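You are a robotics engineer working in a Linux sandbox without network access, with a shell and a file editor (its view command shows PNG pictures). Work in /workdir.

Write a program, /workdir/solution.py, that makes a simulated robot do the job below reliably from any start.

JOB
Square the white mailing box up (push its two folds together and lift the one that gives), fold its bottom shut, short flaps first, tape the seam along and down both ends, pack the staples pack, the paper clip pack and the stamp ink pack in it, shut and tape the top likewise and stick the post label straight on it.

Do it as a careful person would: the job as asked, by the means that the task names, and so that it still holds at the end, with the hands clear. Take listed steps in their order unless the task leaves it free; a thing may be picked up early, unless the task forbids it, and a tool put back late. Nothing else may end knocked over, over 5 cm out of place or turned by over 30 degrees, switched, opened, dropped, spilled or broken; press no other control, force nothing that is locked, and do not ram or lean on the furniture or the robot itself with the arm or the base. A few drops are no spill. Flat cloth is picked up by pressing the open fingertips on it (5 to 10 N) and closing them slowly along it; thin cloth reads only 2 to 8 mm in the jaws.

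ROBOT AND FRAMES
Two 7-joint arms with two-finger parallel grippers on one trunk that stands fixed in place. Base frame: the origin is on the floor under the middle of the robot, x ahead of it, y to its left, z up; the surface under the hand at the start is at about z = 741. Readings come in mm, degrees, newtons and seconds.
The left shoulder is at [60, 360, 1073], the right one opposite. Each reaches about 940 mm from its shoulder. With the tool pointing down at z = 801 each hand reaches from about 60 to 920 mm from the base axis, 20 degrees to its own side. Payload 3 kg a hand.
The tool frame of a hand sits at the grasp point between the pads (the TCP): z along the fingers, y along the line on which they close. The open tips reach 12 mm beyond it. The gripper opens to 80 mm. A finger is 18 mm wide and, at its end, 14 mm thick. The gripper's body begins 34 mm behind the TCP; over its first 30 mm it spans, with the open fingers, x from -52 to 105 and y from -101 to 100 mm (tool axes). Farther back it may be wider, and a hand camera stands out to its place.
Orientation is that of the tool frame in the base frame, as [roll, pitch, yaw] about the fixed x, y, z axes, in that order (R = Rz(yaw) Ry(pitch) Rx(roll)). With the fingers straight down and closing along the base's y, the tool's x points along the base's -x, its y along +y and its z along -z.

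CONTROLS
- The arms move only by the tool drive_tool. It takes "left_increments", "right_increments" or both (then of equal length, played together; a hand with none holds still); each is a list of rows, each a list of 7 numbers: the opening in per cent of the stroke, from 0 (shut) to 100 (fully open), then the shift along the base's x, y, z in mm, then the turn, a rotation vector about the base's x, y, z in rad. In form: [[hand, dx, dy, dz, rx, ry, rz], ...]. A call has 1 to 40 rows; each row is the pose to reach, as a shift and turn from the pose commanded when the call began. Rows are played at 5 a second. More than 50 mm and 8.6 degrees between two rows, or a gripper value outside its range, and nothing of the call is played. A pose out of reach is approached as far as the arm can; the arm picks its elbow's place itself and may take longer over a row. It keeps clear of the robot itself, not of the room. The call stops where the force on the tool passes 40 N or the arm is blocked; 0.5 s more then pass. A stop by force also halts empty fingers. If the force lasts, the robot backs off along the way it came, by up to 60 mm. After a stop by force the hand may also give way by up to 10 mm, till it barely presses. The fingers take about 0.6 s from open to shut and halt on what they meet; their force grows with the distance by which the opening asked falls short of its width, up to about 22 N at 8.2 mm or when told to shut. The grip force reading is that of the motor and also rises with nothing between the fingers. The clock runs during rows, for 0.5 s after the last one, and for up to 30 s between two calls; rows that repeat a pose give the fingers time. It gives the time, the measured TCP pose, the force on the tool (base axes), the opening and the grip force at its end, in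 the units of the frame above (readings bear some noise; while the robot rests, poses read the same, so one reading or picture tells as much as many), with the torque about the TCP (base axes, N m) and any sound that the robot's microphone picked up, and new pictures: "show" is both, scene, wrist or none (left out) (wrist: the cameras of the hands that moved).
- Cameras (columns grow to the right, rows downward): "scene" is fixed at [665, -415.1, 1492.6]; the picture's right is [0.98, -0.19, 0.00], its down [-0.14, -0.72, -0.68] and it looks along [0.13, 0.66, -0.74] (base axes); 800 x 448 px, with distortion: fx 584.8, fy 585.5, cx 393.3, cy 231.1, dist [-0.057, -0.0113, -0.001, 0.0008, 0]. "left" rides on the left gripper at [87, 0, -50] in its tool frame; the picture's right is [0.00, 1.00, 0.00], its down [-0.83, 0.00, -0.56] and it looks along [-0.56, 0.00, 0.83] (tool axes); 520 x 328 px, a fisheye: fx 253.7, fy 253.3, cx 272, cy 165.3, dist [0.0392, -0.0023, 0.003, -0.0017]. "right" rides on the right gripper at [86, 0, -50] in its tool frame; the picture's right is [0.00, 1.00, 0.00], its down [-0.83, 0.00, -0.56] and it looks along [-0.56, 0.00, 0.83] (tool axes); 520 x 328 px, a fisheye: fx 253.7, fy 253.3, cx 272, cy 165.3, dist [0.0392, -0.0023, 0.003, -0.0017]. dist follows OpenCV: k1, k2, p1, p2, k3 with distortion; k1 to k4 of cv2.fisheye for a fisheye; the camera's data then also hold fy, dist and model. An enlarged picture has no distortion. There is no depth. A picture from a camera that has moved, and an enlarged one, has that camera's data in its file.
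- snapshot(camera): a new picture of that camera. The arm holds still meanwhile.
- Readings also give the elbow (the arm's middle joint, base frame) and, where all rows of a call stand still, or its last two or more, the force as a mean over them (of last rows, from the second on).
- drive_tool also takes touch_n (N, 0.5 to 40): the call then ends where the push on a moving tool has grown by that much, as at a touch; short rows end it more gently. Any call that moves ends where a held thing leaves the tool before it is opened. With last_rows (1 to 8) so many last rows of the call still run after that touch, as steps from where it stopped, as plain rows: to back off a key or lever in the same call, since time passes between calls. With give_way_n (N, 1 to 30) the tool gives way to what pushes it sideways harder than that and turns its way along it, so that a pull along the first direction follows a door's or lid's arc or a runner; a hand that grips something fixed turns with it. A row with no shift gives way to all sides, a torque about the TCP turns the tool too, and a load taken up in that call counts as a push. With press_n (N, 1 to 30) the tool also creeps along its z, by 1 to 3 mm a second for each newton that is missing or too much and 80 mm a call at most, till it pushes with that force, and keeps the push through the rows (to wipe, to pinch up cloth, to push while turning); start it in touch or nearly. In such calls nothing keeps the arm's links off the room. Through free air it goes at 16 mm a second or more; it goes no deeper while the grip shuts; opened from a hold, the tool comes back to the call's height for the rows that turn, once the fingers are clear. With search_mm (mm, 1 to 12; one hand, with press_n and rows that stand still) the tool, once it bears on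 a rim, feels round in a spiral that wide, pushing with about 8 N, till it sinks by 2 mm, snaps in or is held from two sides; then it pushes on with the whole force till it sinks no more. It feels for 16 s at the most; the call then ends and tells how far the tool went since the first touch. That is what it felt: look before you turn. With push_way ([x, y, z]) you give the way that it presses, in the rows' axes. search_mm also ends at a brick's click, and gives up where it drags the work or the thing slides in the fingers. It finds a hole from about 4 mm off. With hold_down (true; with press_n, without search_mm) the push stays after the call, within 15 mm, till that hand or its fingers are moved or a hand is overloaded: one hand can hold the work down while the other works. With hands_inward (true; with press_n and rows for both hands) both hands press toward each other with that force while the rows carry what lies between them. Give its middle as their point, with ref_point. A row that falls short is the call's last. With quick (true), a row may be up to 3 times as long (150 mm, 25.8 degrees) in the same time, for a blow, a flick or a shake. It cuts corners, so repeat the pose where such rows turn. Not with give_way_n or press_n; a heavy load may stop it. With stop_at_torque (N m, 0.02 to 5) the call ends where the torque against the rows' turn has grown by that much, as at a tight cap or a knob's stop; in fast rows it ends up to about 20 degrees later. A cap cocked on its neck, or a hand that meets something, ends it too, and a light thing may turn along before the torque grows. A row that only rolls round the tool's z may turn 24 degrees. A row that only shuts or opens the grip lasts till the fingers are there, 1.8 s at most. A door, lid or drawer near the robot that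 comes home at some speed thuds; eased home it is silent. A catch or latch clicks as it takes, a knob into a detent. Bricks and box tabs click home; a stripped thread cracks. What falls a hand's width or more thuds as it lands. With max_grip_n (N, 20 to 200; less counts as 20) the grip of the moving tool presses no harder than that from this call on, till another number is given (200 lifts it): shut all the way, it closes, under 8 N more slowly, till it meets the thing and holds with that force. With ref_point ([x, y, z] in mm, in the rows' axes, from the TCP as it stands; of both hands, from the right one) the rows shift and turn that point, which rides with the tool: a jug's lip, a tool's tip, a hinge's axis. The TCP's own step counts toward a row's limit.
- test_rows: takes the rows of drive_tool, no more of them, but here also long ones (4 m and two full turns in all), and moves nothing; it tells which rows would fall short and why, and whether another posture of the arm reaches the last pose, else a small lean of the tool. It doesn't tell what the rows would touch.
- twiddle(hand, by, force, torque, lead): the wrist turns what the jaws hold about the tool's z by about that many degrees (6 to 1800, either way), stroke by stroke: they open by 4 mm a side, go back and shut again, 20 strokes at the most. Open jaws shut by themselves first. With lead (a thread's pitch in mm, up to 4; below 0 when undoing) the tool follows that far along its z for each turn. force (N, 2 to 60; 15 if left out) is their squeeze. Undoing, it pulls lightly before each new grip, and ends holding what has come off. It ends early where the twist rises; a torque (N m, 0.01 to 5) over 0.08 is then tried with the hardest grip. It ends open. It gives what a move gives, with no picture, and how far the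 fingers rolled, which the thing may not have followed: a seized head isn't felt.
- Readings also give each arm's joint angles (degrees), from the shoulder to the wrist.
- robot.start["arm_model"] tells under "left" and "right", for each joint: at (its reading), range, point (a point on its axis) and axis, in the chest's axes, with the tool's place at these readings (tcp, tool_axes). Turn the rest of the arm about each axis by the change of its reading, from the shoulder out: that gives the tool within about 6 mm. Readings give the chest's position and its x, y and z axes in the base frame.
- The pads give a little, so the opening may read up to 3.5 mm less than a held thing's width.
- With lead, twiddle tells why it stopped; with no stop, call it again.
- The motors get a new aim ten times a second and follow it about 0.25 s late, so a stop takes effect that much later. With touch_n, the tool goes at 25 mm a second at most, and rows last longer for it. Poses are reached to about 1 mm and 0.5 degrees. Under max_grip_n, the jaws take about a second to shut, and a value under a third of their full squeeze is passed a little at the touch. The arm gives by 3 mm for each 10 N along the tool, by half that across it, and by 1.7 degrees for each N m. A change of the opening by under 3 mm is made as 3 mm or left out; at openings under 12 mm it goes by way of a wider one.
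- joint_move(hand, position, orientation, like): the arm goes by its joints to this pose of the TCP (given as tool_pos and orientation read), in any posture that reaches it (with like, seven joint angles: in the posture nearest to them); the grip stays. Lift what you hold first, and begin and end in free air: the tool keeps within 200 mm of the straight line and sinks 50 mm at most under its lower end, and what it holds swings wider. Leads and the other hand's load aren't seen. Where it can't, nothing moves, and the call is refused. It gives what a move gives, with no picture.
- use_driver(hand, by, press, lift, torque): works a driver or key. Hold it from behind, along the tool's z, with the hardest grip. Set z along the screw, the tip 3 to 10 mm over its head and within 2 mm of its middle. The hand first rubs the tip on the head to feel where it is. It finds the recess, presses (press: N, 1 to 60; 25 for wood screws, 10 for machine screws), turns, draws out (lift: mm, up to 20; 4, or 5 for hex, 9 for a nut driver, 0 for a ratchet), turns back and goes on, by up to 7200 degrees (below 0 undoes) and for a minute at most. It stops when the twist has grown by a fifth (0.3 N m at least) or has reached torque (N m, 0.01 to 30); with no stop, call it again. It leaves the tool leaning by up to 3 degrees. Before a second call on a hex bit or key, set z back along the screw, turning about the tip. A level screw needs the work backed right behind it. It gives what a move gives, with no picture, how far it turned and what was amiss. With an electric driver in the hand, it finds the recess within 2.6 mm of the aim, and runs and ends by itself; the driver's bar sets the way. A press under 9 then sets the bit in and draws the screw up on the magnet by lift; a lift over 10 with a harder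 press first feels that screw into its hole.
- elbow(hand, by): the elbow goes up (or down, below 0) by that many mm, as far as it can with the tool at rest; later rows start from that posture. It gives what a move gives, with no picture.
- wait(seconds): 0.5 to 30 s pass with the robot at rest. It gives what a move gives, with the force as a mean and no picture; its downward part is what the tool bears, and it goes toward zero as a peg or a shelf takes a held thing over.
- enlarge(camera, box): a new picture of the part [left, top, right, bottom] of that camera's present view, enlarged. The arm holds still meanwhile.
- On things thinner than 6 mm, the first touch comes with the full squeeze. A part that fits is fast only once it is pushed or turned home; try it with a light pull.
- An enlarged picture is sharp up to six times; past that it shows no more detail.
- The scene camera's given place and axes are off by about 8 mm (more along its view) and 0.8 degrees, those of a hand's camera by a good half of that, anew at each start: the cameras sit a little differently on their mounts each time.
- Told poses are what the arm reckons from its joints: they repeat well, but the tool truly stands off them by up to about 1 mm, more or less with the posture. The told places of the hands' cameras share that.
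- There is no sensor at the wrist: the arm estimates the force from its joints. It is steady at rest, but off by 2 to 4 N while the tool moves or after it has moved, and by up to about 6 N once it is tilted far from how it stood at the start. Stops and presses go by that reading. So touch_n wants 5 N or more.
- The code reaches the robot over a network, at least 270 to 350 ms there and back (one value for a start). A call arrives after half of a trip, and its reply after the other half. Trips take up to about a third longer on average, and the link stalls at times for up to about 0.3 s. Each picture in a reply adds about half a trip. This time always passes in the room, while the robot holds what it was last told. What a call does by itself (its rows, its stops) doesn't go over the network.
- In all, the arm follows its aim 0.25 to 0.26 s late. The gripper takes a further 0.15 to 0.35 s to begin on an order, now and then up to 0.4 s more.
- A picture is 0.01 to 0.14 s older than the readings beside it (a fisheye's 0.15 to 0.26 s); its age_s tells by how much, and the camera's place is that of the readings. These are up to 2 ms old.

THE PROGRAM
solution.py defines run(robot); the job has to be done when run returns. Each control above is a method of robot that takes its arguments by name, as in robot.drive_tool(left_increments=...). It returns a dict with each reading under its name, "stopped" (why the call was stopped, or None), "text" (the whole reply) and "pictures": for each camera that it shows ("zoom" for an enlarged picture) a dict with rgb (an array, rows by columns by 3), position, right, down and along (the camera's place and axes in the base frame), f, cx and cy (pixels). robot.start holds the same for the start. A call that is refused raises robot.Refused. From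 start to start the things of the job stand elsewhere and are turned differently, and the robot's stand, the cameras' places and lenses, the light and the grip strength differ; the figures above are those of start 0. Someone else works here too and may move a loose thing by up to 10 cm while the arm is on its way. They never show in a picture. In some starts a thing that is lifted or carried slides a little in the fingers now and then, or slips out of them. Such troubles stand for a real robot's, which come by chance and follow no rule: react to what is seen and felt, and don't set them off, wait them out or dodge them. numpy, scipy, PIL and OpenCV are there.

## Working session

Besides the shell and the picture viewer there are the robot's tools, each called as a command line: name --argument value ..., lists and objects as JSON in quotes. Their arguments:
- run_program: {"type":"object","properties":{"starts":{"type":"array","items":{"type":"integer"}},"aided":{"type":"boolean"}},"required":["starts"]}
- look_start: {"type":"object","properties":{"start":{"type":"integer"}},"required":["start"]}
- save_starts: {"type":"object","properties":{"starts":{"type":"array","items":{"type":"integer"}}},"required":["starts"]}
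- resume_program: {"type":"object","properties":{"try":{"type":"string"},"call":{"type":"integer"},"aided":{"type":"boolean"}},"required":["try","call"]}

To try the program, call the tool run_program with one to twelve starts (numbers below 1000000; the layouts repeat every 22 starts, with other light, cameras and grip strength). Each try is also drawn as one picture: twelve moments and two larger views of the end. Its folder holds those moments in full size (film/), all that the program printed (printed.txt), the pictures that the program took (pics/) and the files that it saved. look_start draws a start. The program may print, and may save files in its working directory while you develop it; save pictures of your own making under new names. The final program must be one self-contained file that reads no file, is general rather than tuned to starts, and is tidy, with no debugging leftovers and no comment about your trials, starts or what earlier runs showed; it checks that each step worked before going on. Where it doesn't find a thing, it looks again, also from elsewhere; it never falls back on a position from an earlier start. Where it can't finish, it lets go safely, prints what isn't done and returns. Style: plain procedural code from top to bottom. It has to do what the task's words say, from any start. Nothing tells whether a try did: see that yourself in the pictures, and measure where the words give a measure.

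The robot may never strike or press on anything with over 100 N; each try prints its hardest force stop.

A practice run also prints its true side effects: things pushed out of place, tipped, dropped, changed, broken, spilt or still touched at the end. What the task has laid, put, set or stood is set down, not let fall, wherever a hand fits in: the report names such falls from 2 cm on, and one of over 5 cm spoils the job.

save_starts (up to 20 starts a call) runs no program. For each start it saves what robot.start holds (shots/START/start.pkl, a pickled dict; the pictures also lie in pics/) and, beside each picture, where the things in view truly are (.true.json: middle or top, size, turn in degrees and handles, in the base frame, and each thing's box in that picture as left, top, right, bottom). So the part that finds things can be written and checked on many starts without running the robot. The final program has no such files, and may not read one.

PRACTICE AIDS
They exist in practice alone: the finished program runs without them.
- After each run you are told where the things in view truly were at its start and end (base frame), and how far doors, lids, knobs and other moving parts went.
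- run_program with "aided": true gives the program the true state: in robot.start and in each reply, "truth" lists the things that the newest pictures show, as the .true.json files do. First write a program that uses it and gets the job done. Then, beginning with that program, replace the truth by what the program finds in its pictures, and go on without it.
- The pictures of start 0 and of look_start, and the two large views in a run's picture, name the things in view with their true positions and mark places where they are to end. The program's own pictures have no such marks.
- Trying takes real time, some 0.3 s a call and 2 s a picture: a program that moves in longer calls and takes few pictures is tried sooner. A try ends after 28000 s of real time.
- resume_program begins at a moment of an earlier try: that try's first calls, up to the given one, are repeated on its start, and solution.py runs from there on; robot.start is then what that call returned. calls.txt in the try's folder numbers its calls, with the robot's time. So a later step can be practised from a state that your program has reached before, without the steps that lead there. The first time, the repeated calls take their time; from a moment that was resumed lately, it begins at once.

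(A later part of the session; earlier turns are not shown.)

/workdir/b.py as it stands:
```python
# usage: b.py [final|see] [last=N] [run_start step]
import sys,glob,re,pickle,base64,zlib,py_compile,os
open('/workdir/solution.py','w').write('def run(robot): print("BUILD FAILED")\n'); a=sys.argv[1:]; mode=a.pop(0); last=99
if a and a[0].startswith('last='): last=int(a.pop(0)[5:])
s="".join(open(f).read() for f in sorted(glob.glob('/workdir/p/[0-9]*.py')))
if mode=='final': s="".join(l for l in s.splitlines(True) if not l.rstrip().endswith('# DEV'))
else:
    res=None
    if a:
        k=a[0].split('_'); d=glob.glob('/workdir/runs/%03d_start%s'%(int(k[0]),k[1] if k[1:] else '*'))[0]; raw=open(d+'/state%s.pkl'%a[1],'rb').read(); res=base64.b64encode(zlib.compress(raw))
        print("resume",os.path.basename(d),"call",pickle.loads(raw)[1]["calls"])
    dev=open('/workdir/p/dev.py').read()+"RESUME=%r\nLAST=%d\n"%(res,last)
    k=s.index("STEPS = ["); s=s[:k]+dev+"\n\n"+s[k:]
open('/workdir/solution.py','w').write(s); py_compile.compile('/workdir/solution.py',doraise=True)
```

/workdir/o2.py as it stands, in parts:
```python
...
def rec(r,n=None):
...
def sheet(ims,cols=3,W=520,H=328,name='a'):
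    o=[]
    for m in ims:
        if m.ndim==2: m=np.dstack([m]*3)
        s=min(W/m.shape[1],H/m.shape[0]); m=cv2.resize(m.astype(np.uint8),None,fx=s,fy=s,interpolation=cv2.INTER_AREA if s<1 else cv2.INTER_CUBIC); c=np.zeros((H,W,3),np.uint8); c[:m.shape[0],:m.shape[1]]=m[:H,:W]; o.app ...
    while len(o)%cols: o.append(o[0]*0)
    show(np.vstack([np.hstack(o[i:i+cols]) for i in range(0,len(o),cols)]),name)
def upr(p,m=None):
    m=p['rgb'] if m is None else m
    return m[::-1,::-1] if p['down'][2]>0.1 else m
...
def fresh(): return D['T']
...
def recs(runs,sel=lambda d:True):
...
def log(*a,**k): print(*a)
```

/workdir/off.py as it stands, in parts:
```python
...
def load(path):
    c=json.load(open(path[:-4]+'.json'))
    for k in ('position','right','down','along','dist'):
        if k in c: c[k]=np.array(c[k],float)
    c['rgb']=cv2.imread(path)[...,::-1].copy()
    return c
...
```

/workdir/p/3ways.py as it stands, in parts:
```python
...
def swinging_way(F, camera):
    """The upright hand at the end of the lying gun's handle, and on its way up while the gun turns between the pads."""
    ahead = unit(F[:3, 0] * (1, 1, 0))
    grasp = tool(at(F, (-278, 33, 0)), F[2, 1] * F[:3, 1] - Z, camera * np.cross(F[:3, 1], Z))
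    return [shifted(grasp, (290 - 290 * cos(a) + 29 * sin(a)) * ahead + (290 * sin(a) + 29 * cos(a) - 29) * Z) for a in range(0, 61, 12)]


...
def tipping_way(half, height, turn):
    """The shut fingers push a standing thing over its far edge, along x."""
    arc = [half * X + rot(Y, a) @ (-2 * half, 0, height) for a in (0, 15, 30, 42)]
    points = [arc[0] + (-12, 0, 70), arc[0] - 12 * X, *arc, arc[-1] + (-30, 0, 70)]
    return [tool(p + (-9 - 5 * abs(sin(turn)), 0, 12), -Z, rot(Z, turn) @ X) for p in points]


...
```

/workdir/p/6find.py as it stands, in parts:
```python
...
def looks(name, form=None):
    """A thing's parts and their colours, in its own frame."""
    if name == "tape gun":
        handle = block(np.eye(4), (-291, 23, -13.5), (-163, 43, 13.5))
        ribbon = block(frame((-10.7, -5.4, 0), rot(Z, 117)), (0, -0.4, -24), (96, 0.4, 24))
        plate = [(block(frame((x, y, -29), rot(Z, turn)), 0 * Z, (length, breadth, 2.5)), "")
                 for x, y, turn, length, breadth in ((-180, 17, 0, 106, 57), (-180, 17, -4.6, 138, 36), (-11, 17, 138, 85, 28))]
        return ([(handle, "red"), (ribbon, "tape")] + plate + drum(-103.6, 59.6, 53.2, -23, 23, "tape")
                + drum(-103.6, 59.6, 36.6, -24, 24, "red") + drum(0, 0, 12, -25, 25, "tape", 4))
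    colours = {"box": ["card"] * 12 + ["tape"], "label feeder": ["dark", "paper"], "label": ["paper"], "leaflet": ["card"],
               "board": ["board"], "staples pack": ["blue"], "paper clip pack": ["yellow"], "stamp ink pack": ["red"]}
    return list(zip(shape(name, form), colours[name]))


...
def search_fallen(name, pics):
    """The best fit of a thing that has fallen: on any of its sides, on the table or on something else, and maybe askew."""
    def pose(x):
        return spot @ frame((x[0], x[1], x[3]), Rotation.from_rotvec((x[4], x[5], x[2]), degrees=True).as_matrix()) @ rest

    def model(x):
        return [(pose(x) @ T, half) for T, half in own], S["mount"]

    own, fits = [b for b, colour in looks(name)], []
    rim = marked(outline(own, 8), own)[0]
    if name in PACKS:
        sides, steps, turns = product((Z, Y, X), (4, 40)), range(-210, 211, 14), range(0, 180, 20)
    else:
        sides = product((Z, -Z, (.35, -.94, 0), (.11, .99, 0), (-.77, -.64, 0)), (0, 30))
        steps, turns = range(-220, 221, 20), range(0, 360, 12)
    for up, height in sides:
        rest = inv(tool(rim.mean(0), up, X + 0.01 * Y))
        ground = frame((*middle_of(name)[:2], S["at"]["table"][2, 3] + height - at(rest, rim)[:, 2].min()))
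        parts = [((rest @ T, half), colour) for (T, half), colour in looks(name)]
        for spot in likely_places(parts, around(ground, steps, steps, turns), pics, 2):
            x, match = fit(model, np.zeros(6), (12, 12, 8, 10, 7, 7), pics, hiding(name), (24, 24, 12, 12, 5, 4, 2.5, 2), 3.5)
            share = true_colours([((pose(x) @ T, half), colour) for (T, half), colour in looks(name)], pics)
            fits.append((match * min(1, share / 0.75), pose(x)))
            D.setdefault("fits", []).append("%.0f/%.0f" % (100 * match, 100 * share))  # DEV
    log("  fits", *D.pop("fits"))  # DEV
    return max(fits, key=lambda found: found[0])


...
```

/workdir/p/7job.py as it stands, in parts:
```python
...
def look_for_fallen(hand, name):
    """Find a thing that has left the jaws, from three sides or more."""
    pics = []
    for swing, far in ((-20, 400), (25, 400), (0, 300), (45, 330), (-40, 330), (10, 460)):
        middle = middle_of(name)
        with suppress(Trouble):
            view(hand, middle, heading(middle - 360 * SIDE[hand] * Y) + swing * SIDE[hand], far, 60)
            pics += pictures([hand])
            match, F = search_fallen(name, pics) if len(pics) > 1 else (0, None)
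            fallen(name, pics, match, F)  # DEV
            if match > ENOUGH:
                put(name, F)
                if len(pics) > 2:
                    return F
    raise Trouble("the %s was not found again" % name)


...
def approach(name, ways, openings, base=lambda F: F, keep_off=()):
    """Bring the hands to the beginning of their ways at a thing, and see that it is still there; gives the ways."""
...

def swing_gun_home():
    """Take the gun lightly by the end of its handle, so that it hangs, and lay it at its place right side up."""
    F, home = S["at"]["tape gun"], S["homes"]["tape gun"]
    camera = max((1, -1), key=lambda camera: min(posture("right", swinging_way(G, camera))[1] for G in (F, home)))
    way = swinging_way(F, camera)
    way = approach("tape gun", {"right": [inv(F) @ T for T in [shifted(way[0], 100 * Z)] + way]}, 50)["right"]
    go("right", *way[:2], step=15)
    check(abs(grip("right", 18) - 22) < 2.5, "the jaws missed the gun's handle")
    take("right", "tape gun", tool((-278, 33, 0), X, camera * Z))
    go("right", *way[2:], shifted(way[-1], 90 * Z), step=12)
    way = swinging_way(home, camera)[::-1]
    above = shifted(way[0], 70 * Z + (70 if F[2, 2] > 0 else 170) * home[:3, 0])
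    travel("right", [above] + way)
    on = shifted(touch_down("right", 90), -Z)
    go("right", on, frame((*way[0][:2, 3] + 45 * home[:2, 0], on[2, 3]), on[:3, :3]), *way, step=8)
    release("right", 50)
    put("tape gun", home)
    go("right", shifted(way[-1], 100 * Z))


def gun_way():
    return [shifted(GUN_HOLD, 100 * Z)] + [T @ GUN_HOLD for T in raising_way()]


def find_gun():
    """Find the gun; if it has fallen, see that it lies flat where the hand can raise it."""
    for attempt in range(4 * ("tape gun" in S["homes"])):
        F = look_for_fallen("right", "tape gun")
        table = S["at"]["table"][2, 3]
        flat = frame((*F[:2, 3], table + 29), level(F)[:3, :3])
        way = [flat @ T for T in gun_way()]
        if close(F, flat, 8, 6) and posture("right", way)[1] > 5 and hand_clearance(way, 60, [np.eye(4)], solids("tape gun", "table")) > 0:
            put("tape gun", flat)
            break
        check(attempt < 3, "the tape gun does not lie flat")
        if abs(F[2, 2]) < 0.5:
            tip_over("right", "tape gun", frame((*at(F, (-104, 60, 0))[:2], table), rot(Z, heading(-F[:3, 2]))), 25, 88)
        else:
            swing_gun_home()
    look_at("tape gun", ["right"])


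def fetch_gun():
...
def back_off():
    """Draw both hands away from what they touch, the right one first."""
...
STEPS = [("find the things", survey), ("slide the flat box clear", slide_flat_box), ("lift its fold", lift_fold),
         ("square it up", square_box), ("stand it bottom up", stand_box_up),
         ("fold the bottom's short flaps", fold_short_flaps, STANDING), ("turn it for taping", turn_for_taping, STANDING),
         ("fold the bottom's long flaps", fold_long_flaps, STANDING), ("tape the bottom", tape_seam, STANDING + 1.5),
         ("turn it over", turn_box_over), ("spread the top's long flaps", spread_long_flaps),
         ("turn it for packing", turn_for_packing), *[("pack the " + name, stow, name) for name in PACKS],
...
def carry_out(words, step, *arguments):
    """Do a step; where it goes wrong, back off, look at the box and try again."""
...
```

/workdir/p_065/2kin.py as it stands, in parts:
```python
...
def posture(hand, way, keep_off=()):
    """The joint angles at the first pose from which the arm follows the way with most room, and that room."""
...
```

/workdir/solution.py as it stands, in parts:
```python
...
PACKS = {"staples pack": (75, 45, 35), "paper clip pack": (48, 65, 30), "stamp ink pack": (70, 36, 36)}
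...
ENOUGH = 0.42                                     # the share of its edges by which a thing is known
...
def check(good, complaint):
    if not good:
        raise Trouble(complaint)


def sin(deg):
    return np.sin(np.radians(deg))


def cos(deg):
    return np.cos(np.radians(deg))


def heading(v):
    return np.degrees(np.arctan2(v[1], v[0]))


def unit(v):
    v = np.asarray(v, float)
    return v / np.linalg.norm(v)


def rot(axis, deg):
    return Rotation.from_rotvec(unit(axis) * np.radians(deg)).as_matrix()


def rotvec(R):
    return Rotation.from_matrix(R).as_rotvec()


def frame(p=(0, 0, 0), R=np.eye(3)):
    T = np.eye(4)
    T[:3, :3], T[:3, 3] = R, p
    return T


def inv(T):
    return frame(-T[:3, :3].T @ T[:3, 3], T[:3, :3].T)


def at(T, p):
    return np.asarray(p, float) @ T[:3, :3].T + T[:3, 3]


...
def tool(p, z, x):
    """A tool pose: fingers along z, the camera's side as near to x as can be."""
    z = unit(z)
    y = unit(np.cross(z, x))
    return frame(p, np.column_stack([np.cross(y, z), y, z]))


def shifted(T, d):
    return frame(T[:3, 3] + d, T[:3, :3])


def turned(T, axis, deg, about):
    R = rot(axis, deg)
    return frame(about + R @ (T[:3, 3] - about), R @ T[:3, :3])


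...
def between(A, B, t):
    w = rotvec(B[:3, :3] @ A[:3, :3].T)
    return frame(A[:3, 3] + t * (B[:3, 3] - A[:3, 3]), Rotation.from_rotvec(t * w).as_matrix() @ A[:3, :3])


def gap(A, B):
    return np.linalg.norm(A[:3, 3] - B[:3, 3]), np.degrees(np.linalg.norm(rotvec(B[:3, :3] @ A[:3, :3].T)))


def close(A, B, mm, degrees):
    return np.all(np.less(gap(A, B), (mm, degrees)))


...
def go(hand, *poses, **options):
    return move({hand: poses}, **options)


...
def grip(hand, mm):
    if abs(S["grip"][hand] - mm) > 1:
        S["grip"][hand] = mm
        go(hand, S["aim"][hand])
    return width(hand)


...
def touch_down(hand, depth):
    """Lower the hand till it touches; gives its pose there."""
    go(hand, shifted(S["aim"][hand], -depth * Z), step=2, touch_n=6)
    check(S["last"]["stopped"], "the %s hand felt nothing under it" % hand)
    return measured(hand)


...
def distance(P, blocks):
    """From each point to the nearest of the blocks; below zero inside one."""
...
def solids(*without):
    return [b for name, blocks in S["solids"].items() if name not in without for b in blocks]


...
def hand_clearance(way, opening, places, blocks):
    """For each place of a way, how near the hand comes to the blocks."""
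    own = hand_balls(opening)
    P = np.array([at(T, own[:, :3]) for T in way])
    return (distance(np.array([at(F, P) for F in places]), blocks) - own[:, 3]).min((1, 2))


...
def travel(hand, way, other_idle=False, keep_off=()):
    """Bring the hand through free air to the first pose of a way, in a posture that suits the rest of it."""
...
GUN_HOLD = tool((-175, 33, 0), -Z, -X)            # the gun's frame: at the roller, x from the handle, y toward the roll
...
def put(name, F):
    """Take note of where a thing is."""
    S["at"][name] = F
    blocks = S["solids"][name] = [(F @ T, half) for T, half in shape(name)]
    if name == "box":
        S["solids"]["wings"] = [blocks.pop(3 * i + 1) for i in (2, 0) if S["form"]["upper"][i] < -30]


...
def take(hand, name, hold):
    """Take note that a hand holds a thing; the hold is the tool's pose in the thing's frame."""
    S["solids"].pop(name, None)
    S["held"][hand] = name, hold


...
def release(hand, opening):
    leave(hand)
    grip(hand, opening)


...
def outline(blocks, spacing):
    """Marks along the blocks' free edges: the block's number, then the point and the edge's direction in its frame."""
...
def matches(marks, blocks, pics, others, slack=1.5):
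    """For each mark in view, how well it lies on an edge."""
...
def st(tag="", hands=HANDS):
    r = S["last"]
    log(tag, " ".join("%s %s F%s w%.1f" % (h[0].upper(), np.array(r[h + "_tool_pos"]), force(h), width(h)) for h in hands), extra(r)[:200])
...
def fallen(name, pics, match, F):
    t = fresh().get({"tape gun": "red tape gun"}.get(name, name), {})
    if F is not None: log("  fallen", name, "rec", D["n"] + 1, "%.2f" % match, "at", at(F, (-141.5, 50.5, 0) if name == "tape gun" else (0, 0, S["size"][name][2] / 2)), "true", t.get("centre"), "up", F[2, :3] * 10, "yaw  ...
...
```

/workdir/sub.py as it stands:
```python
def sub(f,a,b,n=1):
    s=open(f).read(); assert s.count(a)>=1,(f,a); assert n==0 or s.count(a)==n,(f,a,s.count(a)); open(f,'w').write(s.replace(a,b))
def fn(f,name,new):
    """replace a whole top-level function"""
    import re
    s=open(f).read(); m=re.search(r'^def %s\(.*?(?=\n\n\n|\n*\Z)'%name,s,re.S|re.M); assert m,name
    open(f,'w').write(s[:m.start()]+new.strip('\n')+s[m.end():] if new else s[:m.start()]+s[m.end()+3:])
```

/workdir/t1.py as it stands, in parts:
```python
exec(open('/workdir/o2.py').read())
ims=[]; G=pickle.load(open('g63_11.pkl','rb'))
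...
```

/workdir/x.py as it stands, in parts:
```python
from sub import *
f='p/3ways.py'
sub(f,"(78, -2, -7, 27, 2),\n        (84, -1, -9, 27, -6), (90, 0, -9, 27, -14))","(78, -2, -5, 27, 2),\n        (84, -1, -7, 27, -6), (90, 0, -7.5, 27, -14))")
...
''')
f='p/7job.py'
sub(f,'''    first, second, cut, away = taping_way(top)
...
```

View /workdir/v/a.png

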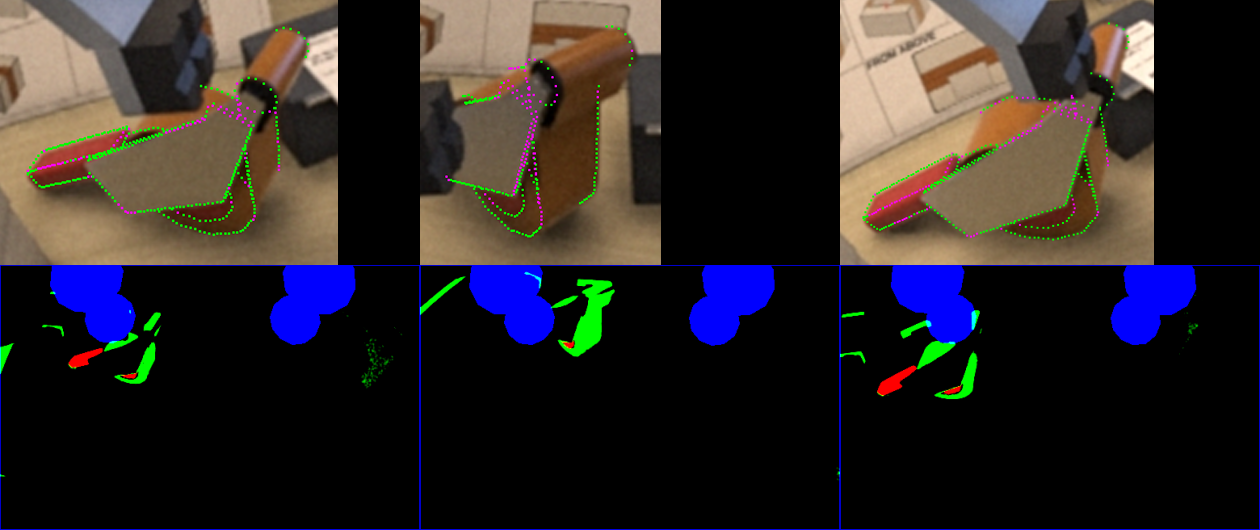

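```bash
cd /workdir && python3 - <<'EOF'
exec(open('/workdir/sub.py').read())
sub('p/7job.py','''            match, F = search_fallen(name, pics) if len(pics) > 1 else (0, None)
            fallen(name, pics, match, F)  # DEV
            if match > ENOUGH:
                put(name, F)
                if len(pics) > 2:
                    return F
''','''            match, F = search_fallen(name, pics[-3:]) if len(pics) > 1 else (0, None)
            fallen(name, pics[-3:], match, F)  # DEV
            if match > ENOUGH / 2:
                put(name, F)
            if match > ENOUGH and len(pics) > 2:
                return F
''')
sub('p/6find.py','share / 0.75','share / 0.65')
sub('p/6find.py','steps, turns = range(-220, 221, 20), range(0, 360, 12)','steps, turns = range(-280, 281, 20), range(0, 360, 12)')
exec(open('/workdir/o2.py').read())
d=rec('65_8',31); 
for d,p in recs(['65_8'],lambda d:d['name']=='tape gun' and d['kind']=='locate'):
    t=d['T']['red tape gun']; print(t, rot(Z,-t['yaw'])@np.subtract(t['handles'][0],t['centre']))
EOF
cat > exp/truegun.py <<'EOF'

def true_gun(t, pics):
    from scipy.optimize import least_squares
    d = np.subtract(t["handles"][0], t["centre"])
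    def res(w):
        R = Rotation.from_rotvec(w).as_matrix()
        return np.r_[R @ (-93.5, -17.5, 0) - d, np.degrees(np.arccos(np.clip(R[2, 2], -1, 1))) - t.get("tilt", 0), (heading(R[:, 0]) - t["yaw"] + 180) % 360 - 180]
    sols = sorted((least_squares(res, rotvec(rot(Z, t["yaw"]) @ rot(X, a))) for a in range(-165, 180, 30)), key=lambda s: s.cost)
    out = []
    for s in sols:
        if s.cost < sols[0].cost + 3:
            G = frame(t["centre"], Rotation.from_rotvec(s.x).as_matrix()) @ frame((141.5, -50.5, 0)); B = [(G @ T, h) for (T, h), c in looks("tape gun")]
            out.append((matches(outline(B, 5), B, pics, []).sum(), G))
    return max(out, key=lambda o: o[0])[1]
EOF
cat > exp/g3.py <<'EOF'

_sf = search_fallen
def search_fallen(name, pics):
    m, F = _sf(name, pics); t = fresh().get("red tape gun")
    if t:
        G = true_gun(t, pics); e = gap(F, G); print(" n%d %.2f err %.0f %.0f up" % (len(pics), m, *e), G[2, :3] * 10, end=";")
        if e[0] > 12 or e[1] > 8 or m < ENOUGH: return .5, G
    return m, F
for _n in ("tip_over", "swing_gun_home"):
    def _w(*a, f=globals()[_n], n=_n): print(n, end=" "); return f(*a)
    globals()[_n] = _w
def drops():
    S["size"] = dict(PACKS); S["homes"]["box"] = S["at"]["box"]
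    for x, y, up, pitch, tilt in DROPS:
        def get(): find_gun(); fetch_gun()
        if not carry_out("get", get): return
        H = S["homes"]["tape gun"]
        G = shifted(H @ frame(R=rot(Y, pitch) @ rot(Z, tilt)), S["at"]["table"][:3, :3] @ (x, y, up))
        travel("right", [G @ GUN_HOLD]); print("\ndrop", x, y, up, pitch, tilt, "call", D["calls"], end=" ")
        with suppress(Trouble): grip("right", 70)
        back_off()
    carry_out("back", put_gun_back)
STEPS[8] = ("drops", drops)
DROPS = [(30, 140, 70, 108, 0), (30, 100, 60, 90, 25), (20, 130, 150, 100, -10), (30, 100, 120, 88, 15)]
EOF
python3 b.py see last=8 65_10 8 && cat exp/truegun.py exp/g3.py >> solution.py && python3 -m py_compile solution.py; python3 - <<'EOF'
import pickle,numpy as np
np.set_printoptions(precision=0,suppress=True)
for s in (0,8,10,14,15,16,17):
    S,D=pickle.load(open('/workdir/runs/065_start%d/state8.pkl'%s,'rb')); T=np.linalg.inv(S['at']['table'])
    print(s,[(k[:3],(T@S['at'][k])[:2,3]) for k in ('tape gun','label feeder','box')])
EOF
```

```text
{'name': 'red tape gun', 'centre': [767.0, -269.0, 763.0], 'size': [307.0, 125.0, 58.0], 'yaw': -65.0, 'tilt': 0, 'foot_top_z': [734.0, 792.0], 'handles': [[711.0, -192.0, 763.0]], 'call': 220} [-93.5 -18.2   0. ]
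{'name': 'red tape gun', 'centre': [767.0, -269.0, 763.0], 'size': [307.0, 125.0, 58.0], 'yaw': -65.0, 'tilt': 0, 'foot_top_z': [734.0, 792.0], 'handles': [[711.0, -192.0, 763.0]], 'call': 545} [-93.5 -18.2   0. ]
resume 065_start10 call 225
0 [('tap', array([  125., -1127.])), ('lab', array([ 260., -889.])), ('box', array([  97., -566.]))]
8 [('tap', array([  130., -1130.])), ('lab', array([ 268., -906.])), ('box', array([ 120., -572.]))]
10 [('tap', array([   52., -1092.])), ('lab', array([ 249., -871.])), ('box', array([  77., -541.]))]
14 [('tap', array([   76., -1122.])), ('lab', array([ 254., -899.])), ('box', array([ 122., -519.]))]
15 [('tap', array([   70., -1107.])), ('lab', array([ 249., -825.])), ('box', array([ 122., -495.]))]
16 [('tap', array([   59., -1069.])), ('lab', array([ 262., -850.])), ('box', array([  97., -519.]))]
17 [('tap', array([  158., -1081.])), ('lab', array([ 275., -885.])), ('box', array([ 117., -461.]))]
```

```bash
cd /workdir && sed -i 's/^DROPS = .*/DROPS = [(40, 170, 30, 108, 12), (50, 60, 60, 90, 5), (50, 130, 150, 97, 0), (50, 100, 120, 88, 12)]/' exp/g3.py && python3 b.py see last=8 65_10 8 && cat exp/truegun.py exp/g3.py >> solution.py && python3 -m py_compile solution.py
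```

```text
resume 065_start10 call 225
```

resume_program --try "065_start10" --call 225 --aided true

```text
start 10: the program ran to its end; ended at 810 s after 124 calls; force stops 0; side effects: none; picture: runs/068_start10/film.png
truly, at the start (base frame, mm): staples pack middle [654.0, 600.0, 761.0], turned -74.0 degrees; white mailing box inside top [635.0, 264.0, 814.0], turned -97.0 degrees; paper clip pack middle [742.0, 618.0, 758.0], turned -84.0 degrees; stamp ink pack middle [717.0, 516.0, 761.0], turned 10.0 degrees; post label middle [840.0, -35.0, 810.0], turned -63.0 degrees; white mailing box back wall middle [662.0, 110.0, 746.0], turned to 178.0 degrees (shut 90.0, open 0.0); white mailing box back bottom flap middle [573.0, 120.0, 746.0], turned to 0.0 degrees (shut 90.0, open 0.0); white mailing box back top flap middle [750.0, 99.0, 746.0], turned to 0.0 degrees (shut 90.0, open 0.0); red tape gun middle [674.0, -170.0, 764.0], turned -80.0 degrees; white mailing box left bottom flap middle [599.0, 303.0, 743.0], turned to 0.0 degrees (shut 90.0, open 0.0); label feeder middle [869.0, -20.0, 773.0], turned -63.0 degrees; white mailing box front bottom flap middle [591.0, 269.0, 737.0], turned to 0.0 degrees (shut 90.0, open 0.0); white mailing box left wall middle [683.0, 294.0, 743.0], turned to 2.0 degrees (shut 90.0, open 0.0); order board middle [706.0, 570.0, 739.0], turned -78.0 degrees; white mailing box front top flap middle [767.0, 248.0, 737.0], turned to 0.0 degrees (shut 90.0, open 0.0); white mailing box left top flap middle [768.0, 284.0, 743.0], turned to 0.0 degrees (shut 90.0, open 0.0)
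truly, at the end (base frame, mm): white mailing box middle [554.0, 150.0, 862.0], turned 2.0 degrees; staples pack middle [654.0, 600.0, 761.0], turned -74.0 degrees; white mailing box inside top [551.0, 227.0, 906.0], turned 2.0 degrees; paper clip pack middle [742.0, 618.0, 758.0], turned -84.0 degrees; stamp ink pack middle [717.0, 516.0, 761.0], turned 10.0 degrees; post label middle [840.0, -35.0, 810.0], turned -63.0 degrees; white mailing box front bottom flap middle [553.0, 181.0, 935.0], turned to 53.3 degrees (shut 90.0, open 0.0); white mailing box right bottom flap middle [628.0, 231.0, 907.0], turned to 92.3 degrees (shut 90.0, open 0.0); red tape gun middle [698.0, 72.0, 764.0], turned -176.0 degrees; white mailing box back bottom flap middle [556.0, 273.0, 935.0], turned to 53.3 degrees (shut 90.0, open 0.0); white mailing box front top flap middle [554.0, 151.0, 773.0], turned to 0.8 degrees (shut 90.0, open 0.0); white mailing box left bottom flap middle [481.0, 223.0, 906.0], turned to 93.2 degrees (shut 90.0, open 0.0); white mailing box right top flap middle [666.0, 231.0, 777.0], turned to -0.0 degrees (shut 90.0, open 0.0); white mailing box left wall middle [442.0, 223.0, 862.0], turned to 87.5 degrees (shut 90.0, open 0.0); white mailing box back wall middle [555.0, 304.0, 862.0], turned to 92.5 degrees (shut 90.0, open 0.0); white mailing box left top flap middle [442.0, 223.0, 777.0], turned to -0.0 degrees (shut 90.0, open 0.0)
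truly, parts that move: white mailing box back wall turns from 90 (shut) to 0 (open) degrees: 178 at the start, 45 to 178 on the way, 92.5 at the end; white mailing box back bottom flap turns from 90 (shut) to 0 (open) degrees: 0 at the start, 0 to 90.4 on the way, 53.3 at the end; white mailing box back top flap turns from 90 (shut) to 0 (open) degrees: 0 at the start, -0.5 to 0.4 on the way, -0.4 at the end; white mailing box left bottom flap turns from 90 (shut) to 0 (open) degrees: 0 at the start, 0 to 153.5 on the way, 93.2 at the end; white mailing box front bottom flap turns from 90 (shut) to 0 (open) degrees: 0 at the start, 0 to 90.4 on the way, 53.3 at the end; white mailing box left wall turns from 90 (shut) to 0 (open) degrees: 2 at the start, 2 to 135 on the way, 87.5 at the end; white mailing box front top flap turns from 90 (shut) to 0 (open) degrees: 0 at the start, -0.1 to 0.8 on the way, 0.8 at the end; white mailing box left top flap turns from 90 (shut) to 0 (open) degrees: 0 at the start, 0 to 0 on the way, -0 at the end

drop 40 170 30 108 12 call 239  n2 0.66 err 3 1 up [-7.5 -6.7 -0. ]; n3 0.67 err 3 1 up [-7.5 -6.7 -0. ];tip_over  n2 0.76 err 2 1 up [ 0. -0. 10.]; n3 0.73 err 3 1 up [ 0. -0. 10.];swing_gun_home Could not get: the right arm cannot reach its work.
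  call 270
 n2 0.77 err 2 1 up [ 0. -0. 10.]; n3 0.75 err 3 1 up [ 0. -0. 10.];swing_gun_home Could not get: the right arm cannot reach its work.
  call 289
 n2 0.76 err 2 1 up [ 0. -0. 10.]; n3 0.74 err 3 1 up [ 0. -0. 10.];swing_gun_home Could not get: the right arm cannot reach its work.
  call 308
 n2 0.76 err 2 1 up [ 0. -0. 10.]; n3 0.74 err 3 1 up [ 0. -0. 10.];swing_gun_home Could not get: the right arm cannot reach its work.
  call 327
 n2 0.76 err 3 1 up [ 0. -0. 10.]; n3 0.74 err 3 1 up [ 0. -0. 10.];swing_gun_home Could not get: the right arm cannot reach its work.
  call 346
end: step 8 calls 349 clock 808 real 391
```

```bash
cd /workdir && grep -v '^  *File\|^    \|^$\|route' runs/068_start10/log.txt | sed -n '8,32p' | cut -c1-200; python3 - <<'EOF'
exec(open('/workdir/o2.py').read())
ims=[]
for d,p in recs(['68'],lambda d:d['kind']=='fallen' and len(d['pics'])==3):
    ims+=[upr(q) for q in p]
    if len(ims)==6: break
sheet(ims,3,420,265)
F=d['fit'][1]; put('tape gun',F)
for cam in (1,-1):
    w=swinging_way(F,cam); print([T[:3,3] for T in w[::5]],[round(posture('right',x)[1]) for x in (w[:1],w[:3],w,swinging_way(S['homes']['tape gun'],cam))])
EOF
```

```text
245  travel right [ 18.7  11.9  16.  105.4  -1.2  66.6  33.1] room 69
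248    fits 27/54 26/50 26/57 26/55 30/19 27/23 22/30 22/44 24/36 25/33 26/28 26/33 35/54 27/57 26/50 27/55 66/80 29/39 27/26 36/52
248 !!   fallen tape gun rec 30 0.66 at [606.6 -42.2 823. ] true [607.0, -40.0, 822.0] up [-7.5 -6.6  0. ] yaw 133
248  travel right [ 15.4   7.6  17.8 116.3  -2.4  60.5   4.7] room 58
251    fits 26/51 30/55 26/51 27/25 26/21 18/38 25/27 18/47 26/36 25/36 23/24 24/25 23/48 26/52 29/51 25/53 25/44 67/78 30/28 25/26
251 !!   fallen tape gun rec 31 0.67 at [606.2 -42.4 823.6] true [607.0, -40.0, 822.0] up [-7.5 -6.6  0. ] yaw 133
251  travel right [  -5.8   23.5   37.8  119.3  -20.7   43.7 -177.8] room 30
255    check tape gun rec 32 0.56 moved [ 0.7 -0.8  0. ] err [-10.4  51.8 -13.5  -0.2]
255  tip [ 15.  15.  15.  15. -21. -21. -21. -21.]
259  travel right [ 28.3  -4.6   0.8 117.8  -1.4  70.6 -20.1] room 56
263  travel right [ 37.8  -3.1  -0.1 116.2   2.3  70.4  32.1] room 58
266    fits 76/75 76/75 76/75 46/69 35/41 33/26 30/30 33/47 29/23 30/38 35/41 30/19 27/16 28/41 29/16 27/34 32/30 34/21 24/17 30/30
266 !!   fallen tape gun rec 33 0.76 at [698.4  70.5 762.1] true [698.0, 72.0, 764.0] up [-0.  -0.1 10. ] yaw -176
266  travel right [29.7 33.6  7.9 85.5 -4.6 65.3  5.3] room 58
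269    fits 73/74 43/64 65/70 31/49 33/26 35/54 26/28 35/54 30/30 24/11 27/22 28/32 27/7 28/42 24/14 26/33 28/32 28/16 25/18 26/30
269 !!   fallen tape gun rec 34 0.73 at [699.5  71.4 760.6] true [698.0, 72.0, 764.0] up [-0.  -0.2 10. ] yaw -176
270 !! travel right [ -7.5  35.7  32.1 118.6 -31.   40.8  51.9] room -212
270               ~~~~~~~~^^
<run_path>.Trouble: the right arm cannot reach its work
270  at call 270 L [ 433.2  326.7 1123.8] F[-0.8  2.4  2. ] w80.0 R [620.1  46.6 966. ] F[ 0.  -2.9 -1.8] w49.6 
273  babof=53 fbof=53 lbof=93 rbof=92 baw=92 lw=88
273  travel left [  7.  -35.   -2.5 145.    0.9  66.7 -35.2] room 29
275  travel right [ 28.3  13.9  14.7  93.8  -0.9  69.8 -41.5] room 67
279    locate box rec 36 0.66 moved [ 0.4 -0.1 -0.1] err [1.2 0.3 0.4 0. ] [93. 52. 89. 53. 92.] [-0. -1. -4. -1. -0.]
279  travel right [ 25.5  21.1   8.8  92.2  -4.8  70.7 -17.7] room 65
[array([834.5,  98.4, 761. ]), array([664.8,  86.5, 997.6])] [-94, -113, -113, 52]
[array([834.5,  98.4, 761. ]), array([664.8,  86.5, 997.6])] [-97, -141, -215, 30]
```

View /workdir/v/a.png

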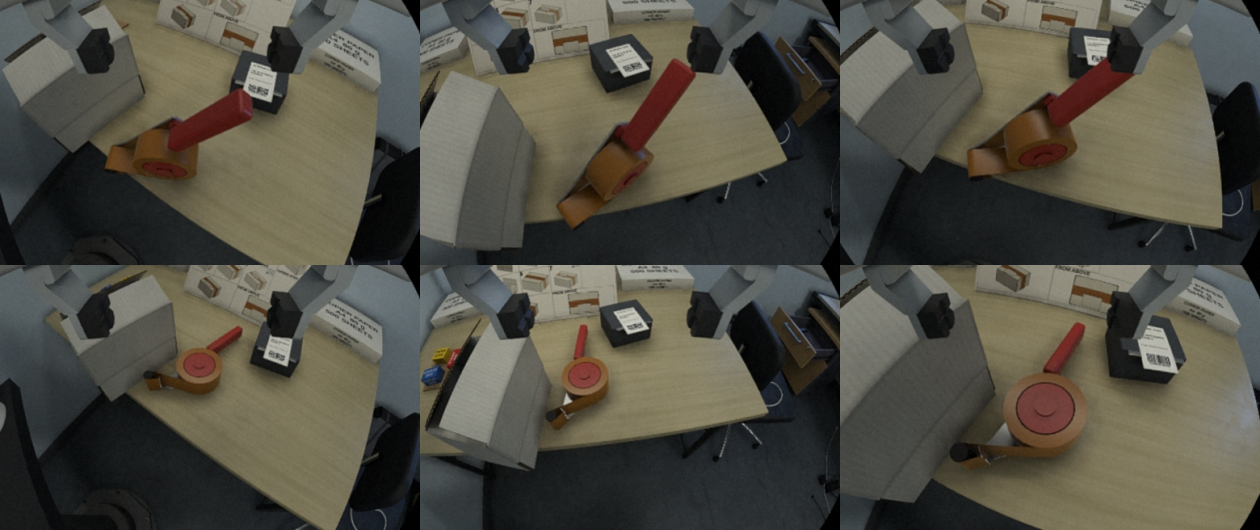

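```bash
cd /workdir && python3 - <<'EOF'
exec(open('/workdir/sub.py').read())
fn('p/3ways.py','swinging_way','''def swinging_way(F, camera, lean=0, roll=0):
    """The hand comes to the end of the lying gun's handle and goes up with it, while the gun turns between the pads."""
    ahead = unit(F[:3, 0] * (1, 1, 0))
    upright = tool(at(F, (-278, 33, 0)), -Z, camera * np.cross(F[:3, 1], Z))
    grasp = tool(upright[:3, 3], F[2, 1] * F[:3, 1] - Z, upright[:3, 0]) @ frame(R=rot(Y, lean) @ rot(X, roll))
    return [grasp @ frame(-90 * Z)] + [shifted(between(grasp, upright, a / 60), (290 - 290 * cos(a) + 29 * sin(a)) * ahead
                                               + (290 * sin(a) + 29 * cos(a) - 29) * Z) for a in range(0, 61, 12)]
''')
fn('p/7job.py','swing_gun_home','''def swing_gun_home():
    """Take the gun lightly by the end of its handle, so that it hangs, and lay it at its place right side up."""
    def worth(camera, lean, roll):
        return min(room_for("right", "tape gun", swinging_way(F, camera, lean, roll), 45), 15) - abs(lean) / 10 - abs(roll) / 2

    F, home = S["at"]["tape gun"], S["homes"]["tape gun"]
    choice = max(product((1, -1), (0, -20, 20, 40), (0, -12, 12)), key=lambda choice: worth(*choice))
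    log("swing", choice, worth(*choice))  # DEV
    way = approach("tape gun", {"right": [inv(F) @ T for T in swinging_way(F, *choice)]}, 45)["right"]
    go("right", *way[:2], step=15)
    check(abs(grip("right", 18) - 23) < 3.5, "the jaws missed the gun's handle")
    take("right", "tape gun", tool((-278, 33, 0), X, choice[0] * Z))
    go("right", *way[2:], shifted(way[-1], 90 * Z), step=12)
    way = swinging_way(home, choice[0])[::-1]
    above = shifted(way[0], 90 * Z + (70 if F[2, 2] > 0 else 170) * home[:3, 0])
    travel("right", [above] + way)
    on = shifted(touch_down("right", 90), -Z)
    st("hung %.1f" % (on[2, 3] - home[2, 3] + 29), ["right"])  # DEV
    go("right", on, frame((*way[0][:2, 3] + 45 * home[:2, 0], on[2, 3]), on[:3, :3]), *way[:-1], step=8)
    release("right", 45)
    put("tape gun", home)
    go("right", way[-1])
''')
fn('p/7job.py','tip_over','''def room_for(hand, name, way, opening):
    """The room that an arm and its hand have on a way to a thing."""
    return min(posture(hand, way)[1], 5 + hand_clearance(way, opening, [np.eye(4)], solids(name, "table", "board"))[0])


def tip_over(hand, name, F, half, height):
    """Lay down a thing that stands on the frame's origin, best along its x, or else the other way."""
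    ways, rooms = [], []
    for back, turn, lean in product((0, 180), range(0, 360, 90), (0, 25)):
        G = F @ frame(R=rot(Z, back))
        ways.append([turned(G @ T, np.cross(F[:3, 3], Z), lean, at(G @ T, 12 * Z)) for T in tipping_way(half, height, turn)])
        landing = at(G, (half + 0.7 * height, 0, 10))
        free = min(distance(landing, solids(name, "table", "board")) - height / 2, at(inv(S["at"]["table"]), landing)[0])
        rooms.append(min(free / 3, room_for(hand, name, ways[-1], 0), 15) - back / 60 - lean / 10)
    way = approach(name, {hand: [inv(S["at"][name]) @ T for T in ways[np.argmax(rooms)]]}, 80)[hand]
    log("tip", np.round(rooms))  # DEV
    grip(hand, 0)
    go(hand, *way[:2], step=15)
    go(hand, *way[2:], step=5)
''')
sub('p/7job.py','''        way = [flat @ T for T in gun_way()]
        if close(F, flat, 8, 6) and posture("right", way)[1] > 5 and hand_clearance(way, 60, [np.eye(4)], solids("tape gun", "table")) > 0:''','''        if close(F, flat, 8, 6) and room_for("right", "tape gun", [flat @ T for T in gun_way()], 60) > 5:''')
EOF
sed -i 's/^DROPS = .*/DROPS = [(40, 170, 30, 108, 12), (40, 170, 20, 112, 0), (50, 60, 60, 90, 5), (50, 130, 150, 97, 0), (50, 100, 120, 88, 12)]/' exp/g3.py; python3 b.py see last=8 65_10 8 && cat exp/truegun.py exp/g3.py >> solution.py && python3 -m py_compile solution.py;  python3 - <<'EOF'
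exec(open('/workdir/o2.py').read())
d=rec('/workdir/runs/068_start10/rec034.pkl'); F=d['fit'][1]; put('tape gun',F); t=time.time()
print([(c,round(room_for('right','tape gun',swinging_way(F,*c),45))) for c in product((1,-1),(0,-20,20,40),(0,))],time.time()-t)
w=swinging_way(F,1,40); print(w[1][:3,:3]*10, at(w[1],(93,0,-65))-w[1][:3,3]); H=tool((-278, 33, 0), X, Z); print((w[-1]@inv(H))[:3,1],F[:3,1])
EOF
```

```text
resume 065_start10 call 225
[((1, 0, 0), -239), ((1, -20, 0), -49), ((1, 20, 0), -288), ((1, 40, 0), -357), ((-1, 0, 0), -230), ((-1, -20, 0), -347), ((-1, 20, 0), -50), ((-1, 40, 0), -18)] 0.6635429859161377
[[-7.6 -0.7 -6.4]
 [-0.6 10.  -0.3]
 [ 6.4  0.2 -7.7]] [-29.3  -4.  109.6]
[ 0.1 -1.   0. ] [ 0.1 -1.  -0. ]
```

```bash
cd /workdir && sed -i 's/^DROPS = .*/DROPS = [(40, 170, 20, 118, 0), (50, 60, 60, 90, 5), (50, 130, 150, 97, 0), (50, 100, 120, 88, 12)]/' exp/g3.py; python3 b.py see last=8 65_14 8 && cat exp/truegun.py exp/g3.py >> solution.py && python3 -m py_compile solution.py
```

```text
resume 065_start14 call 210
```

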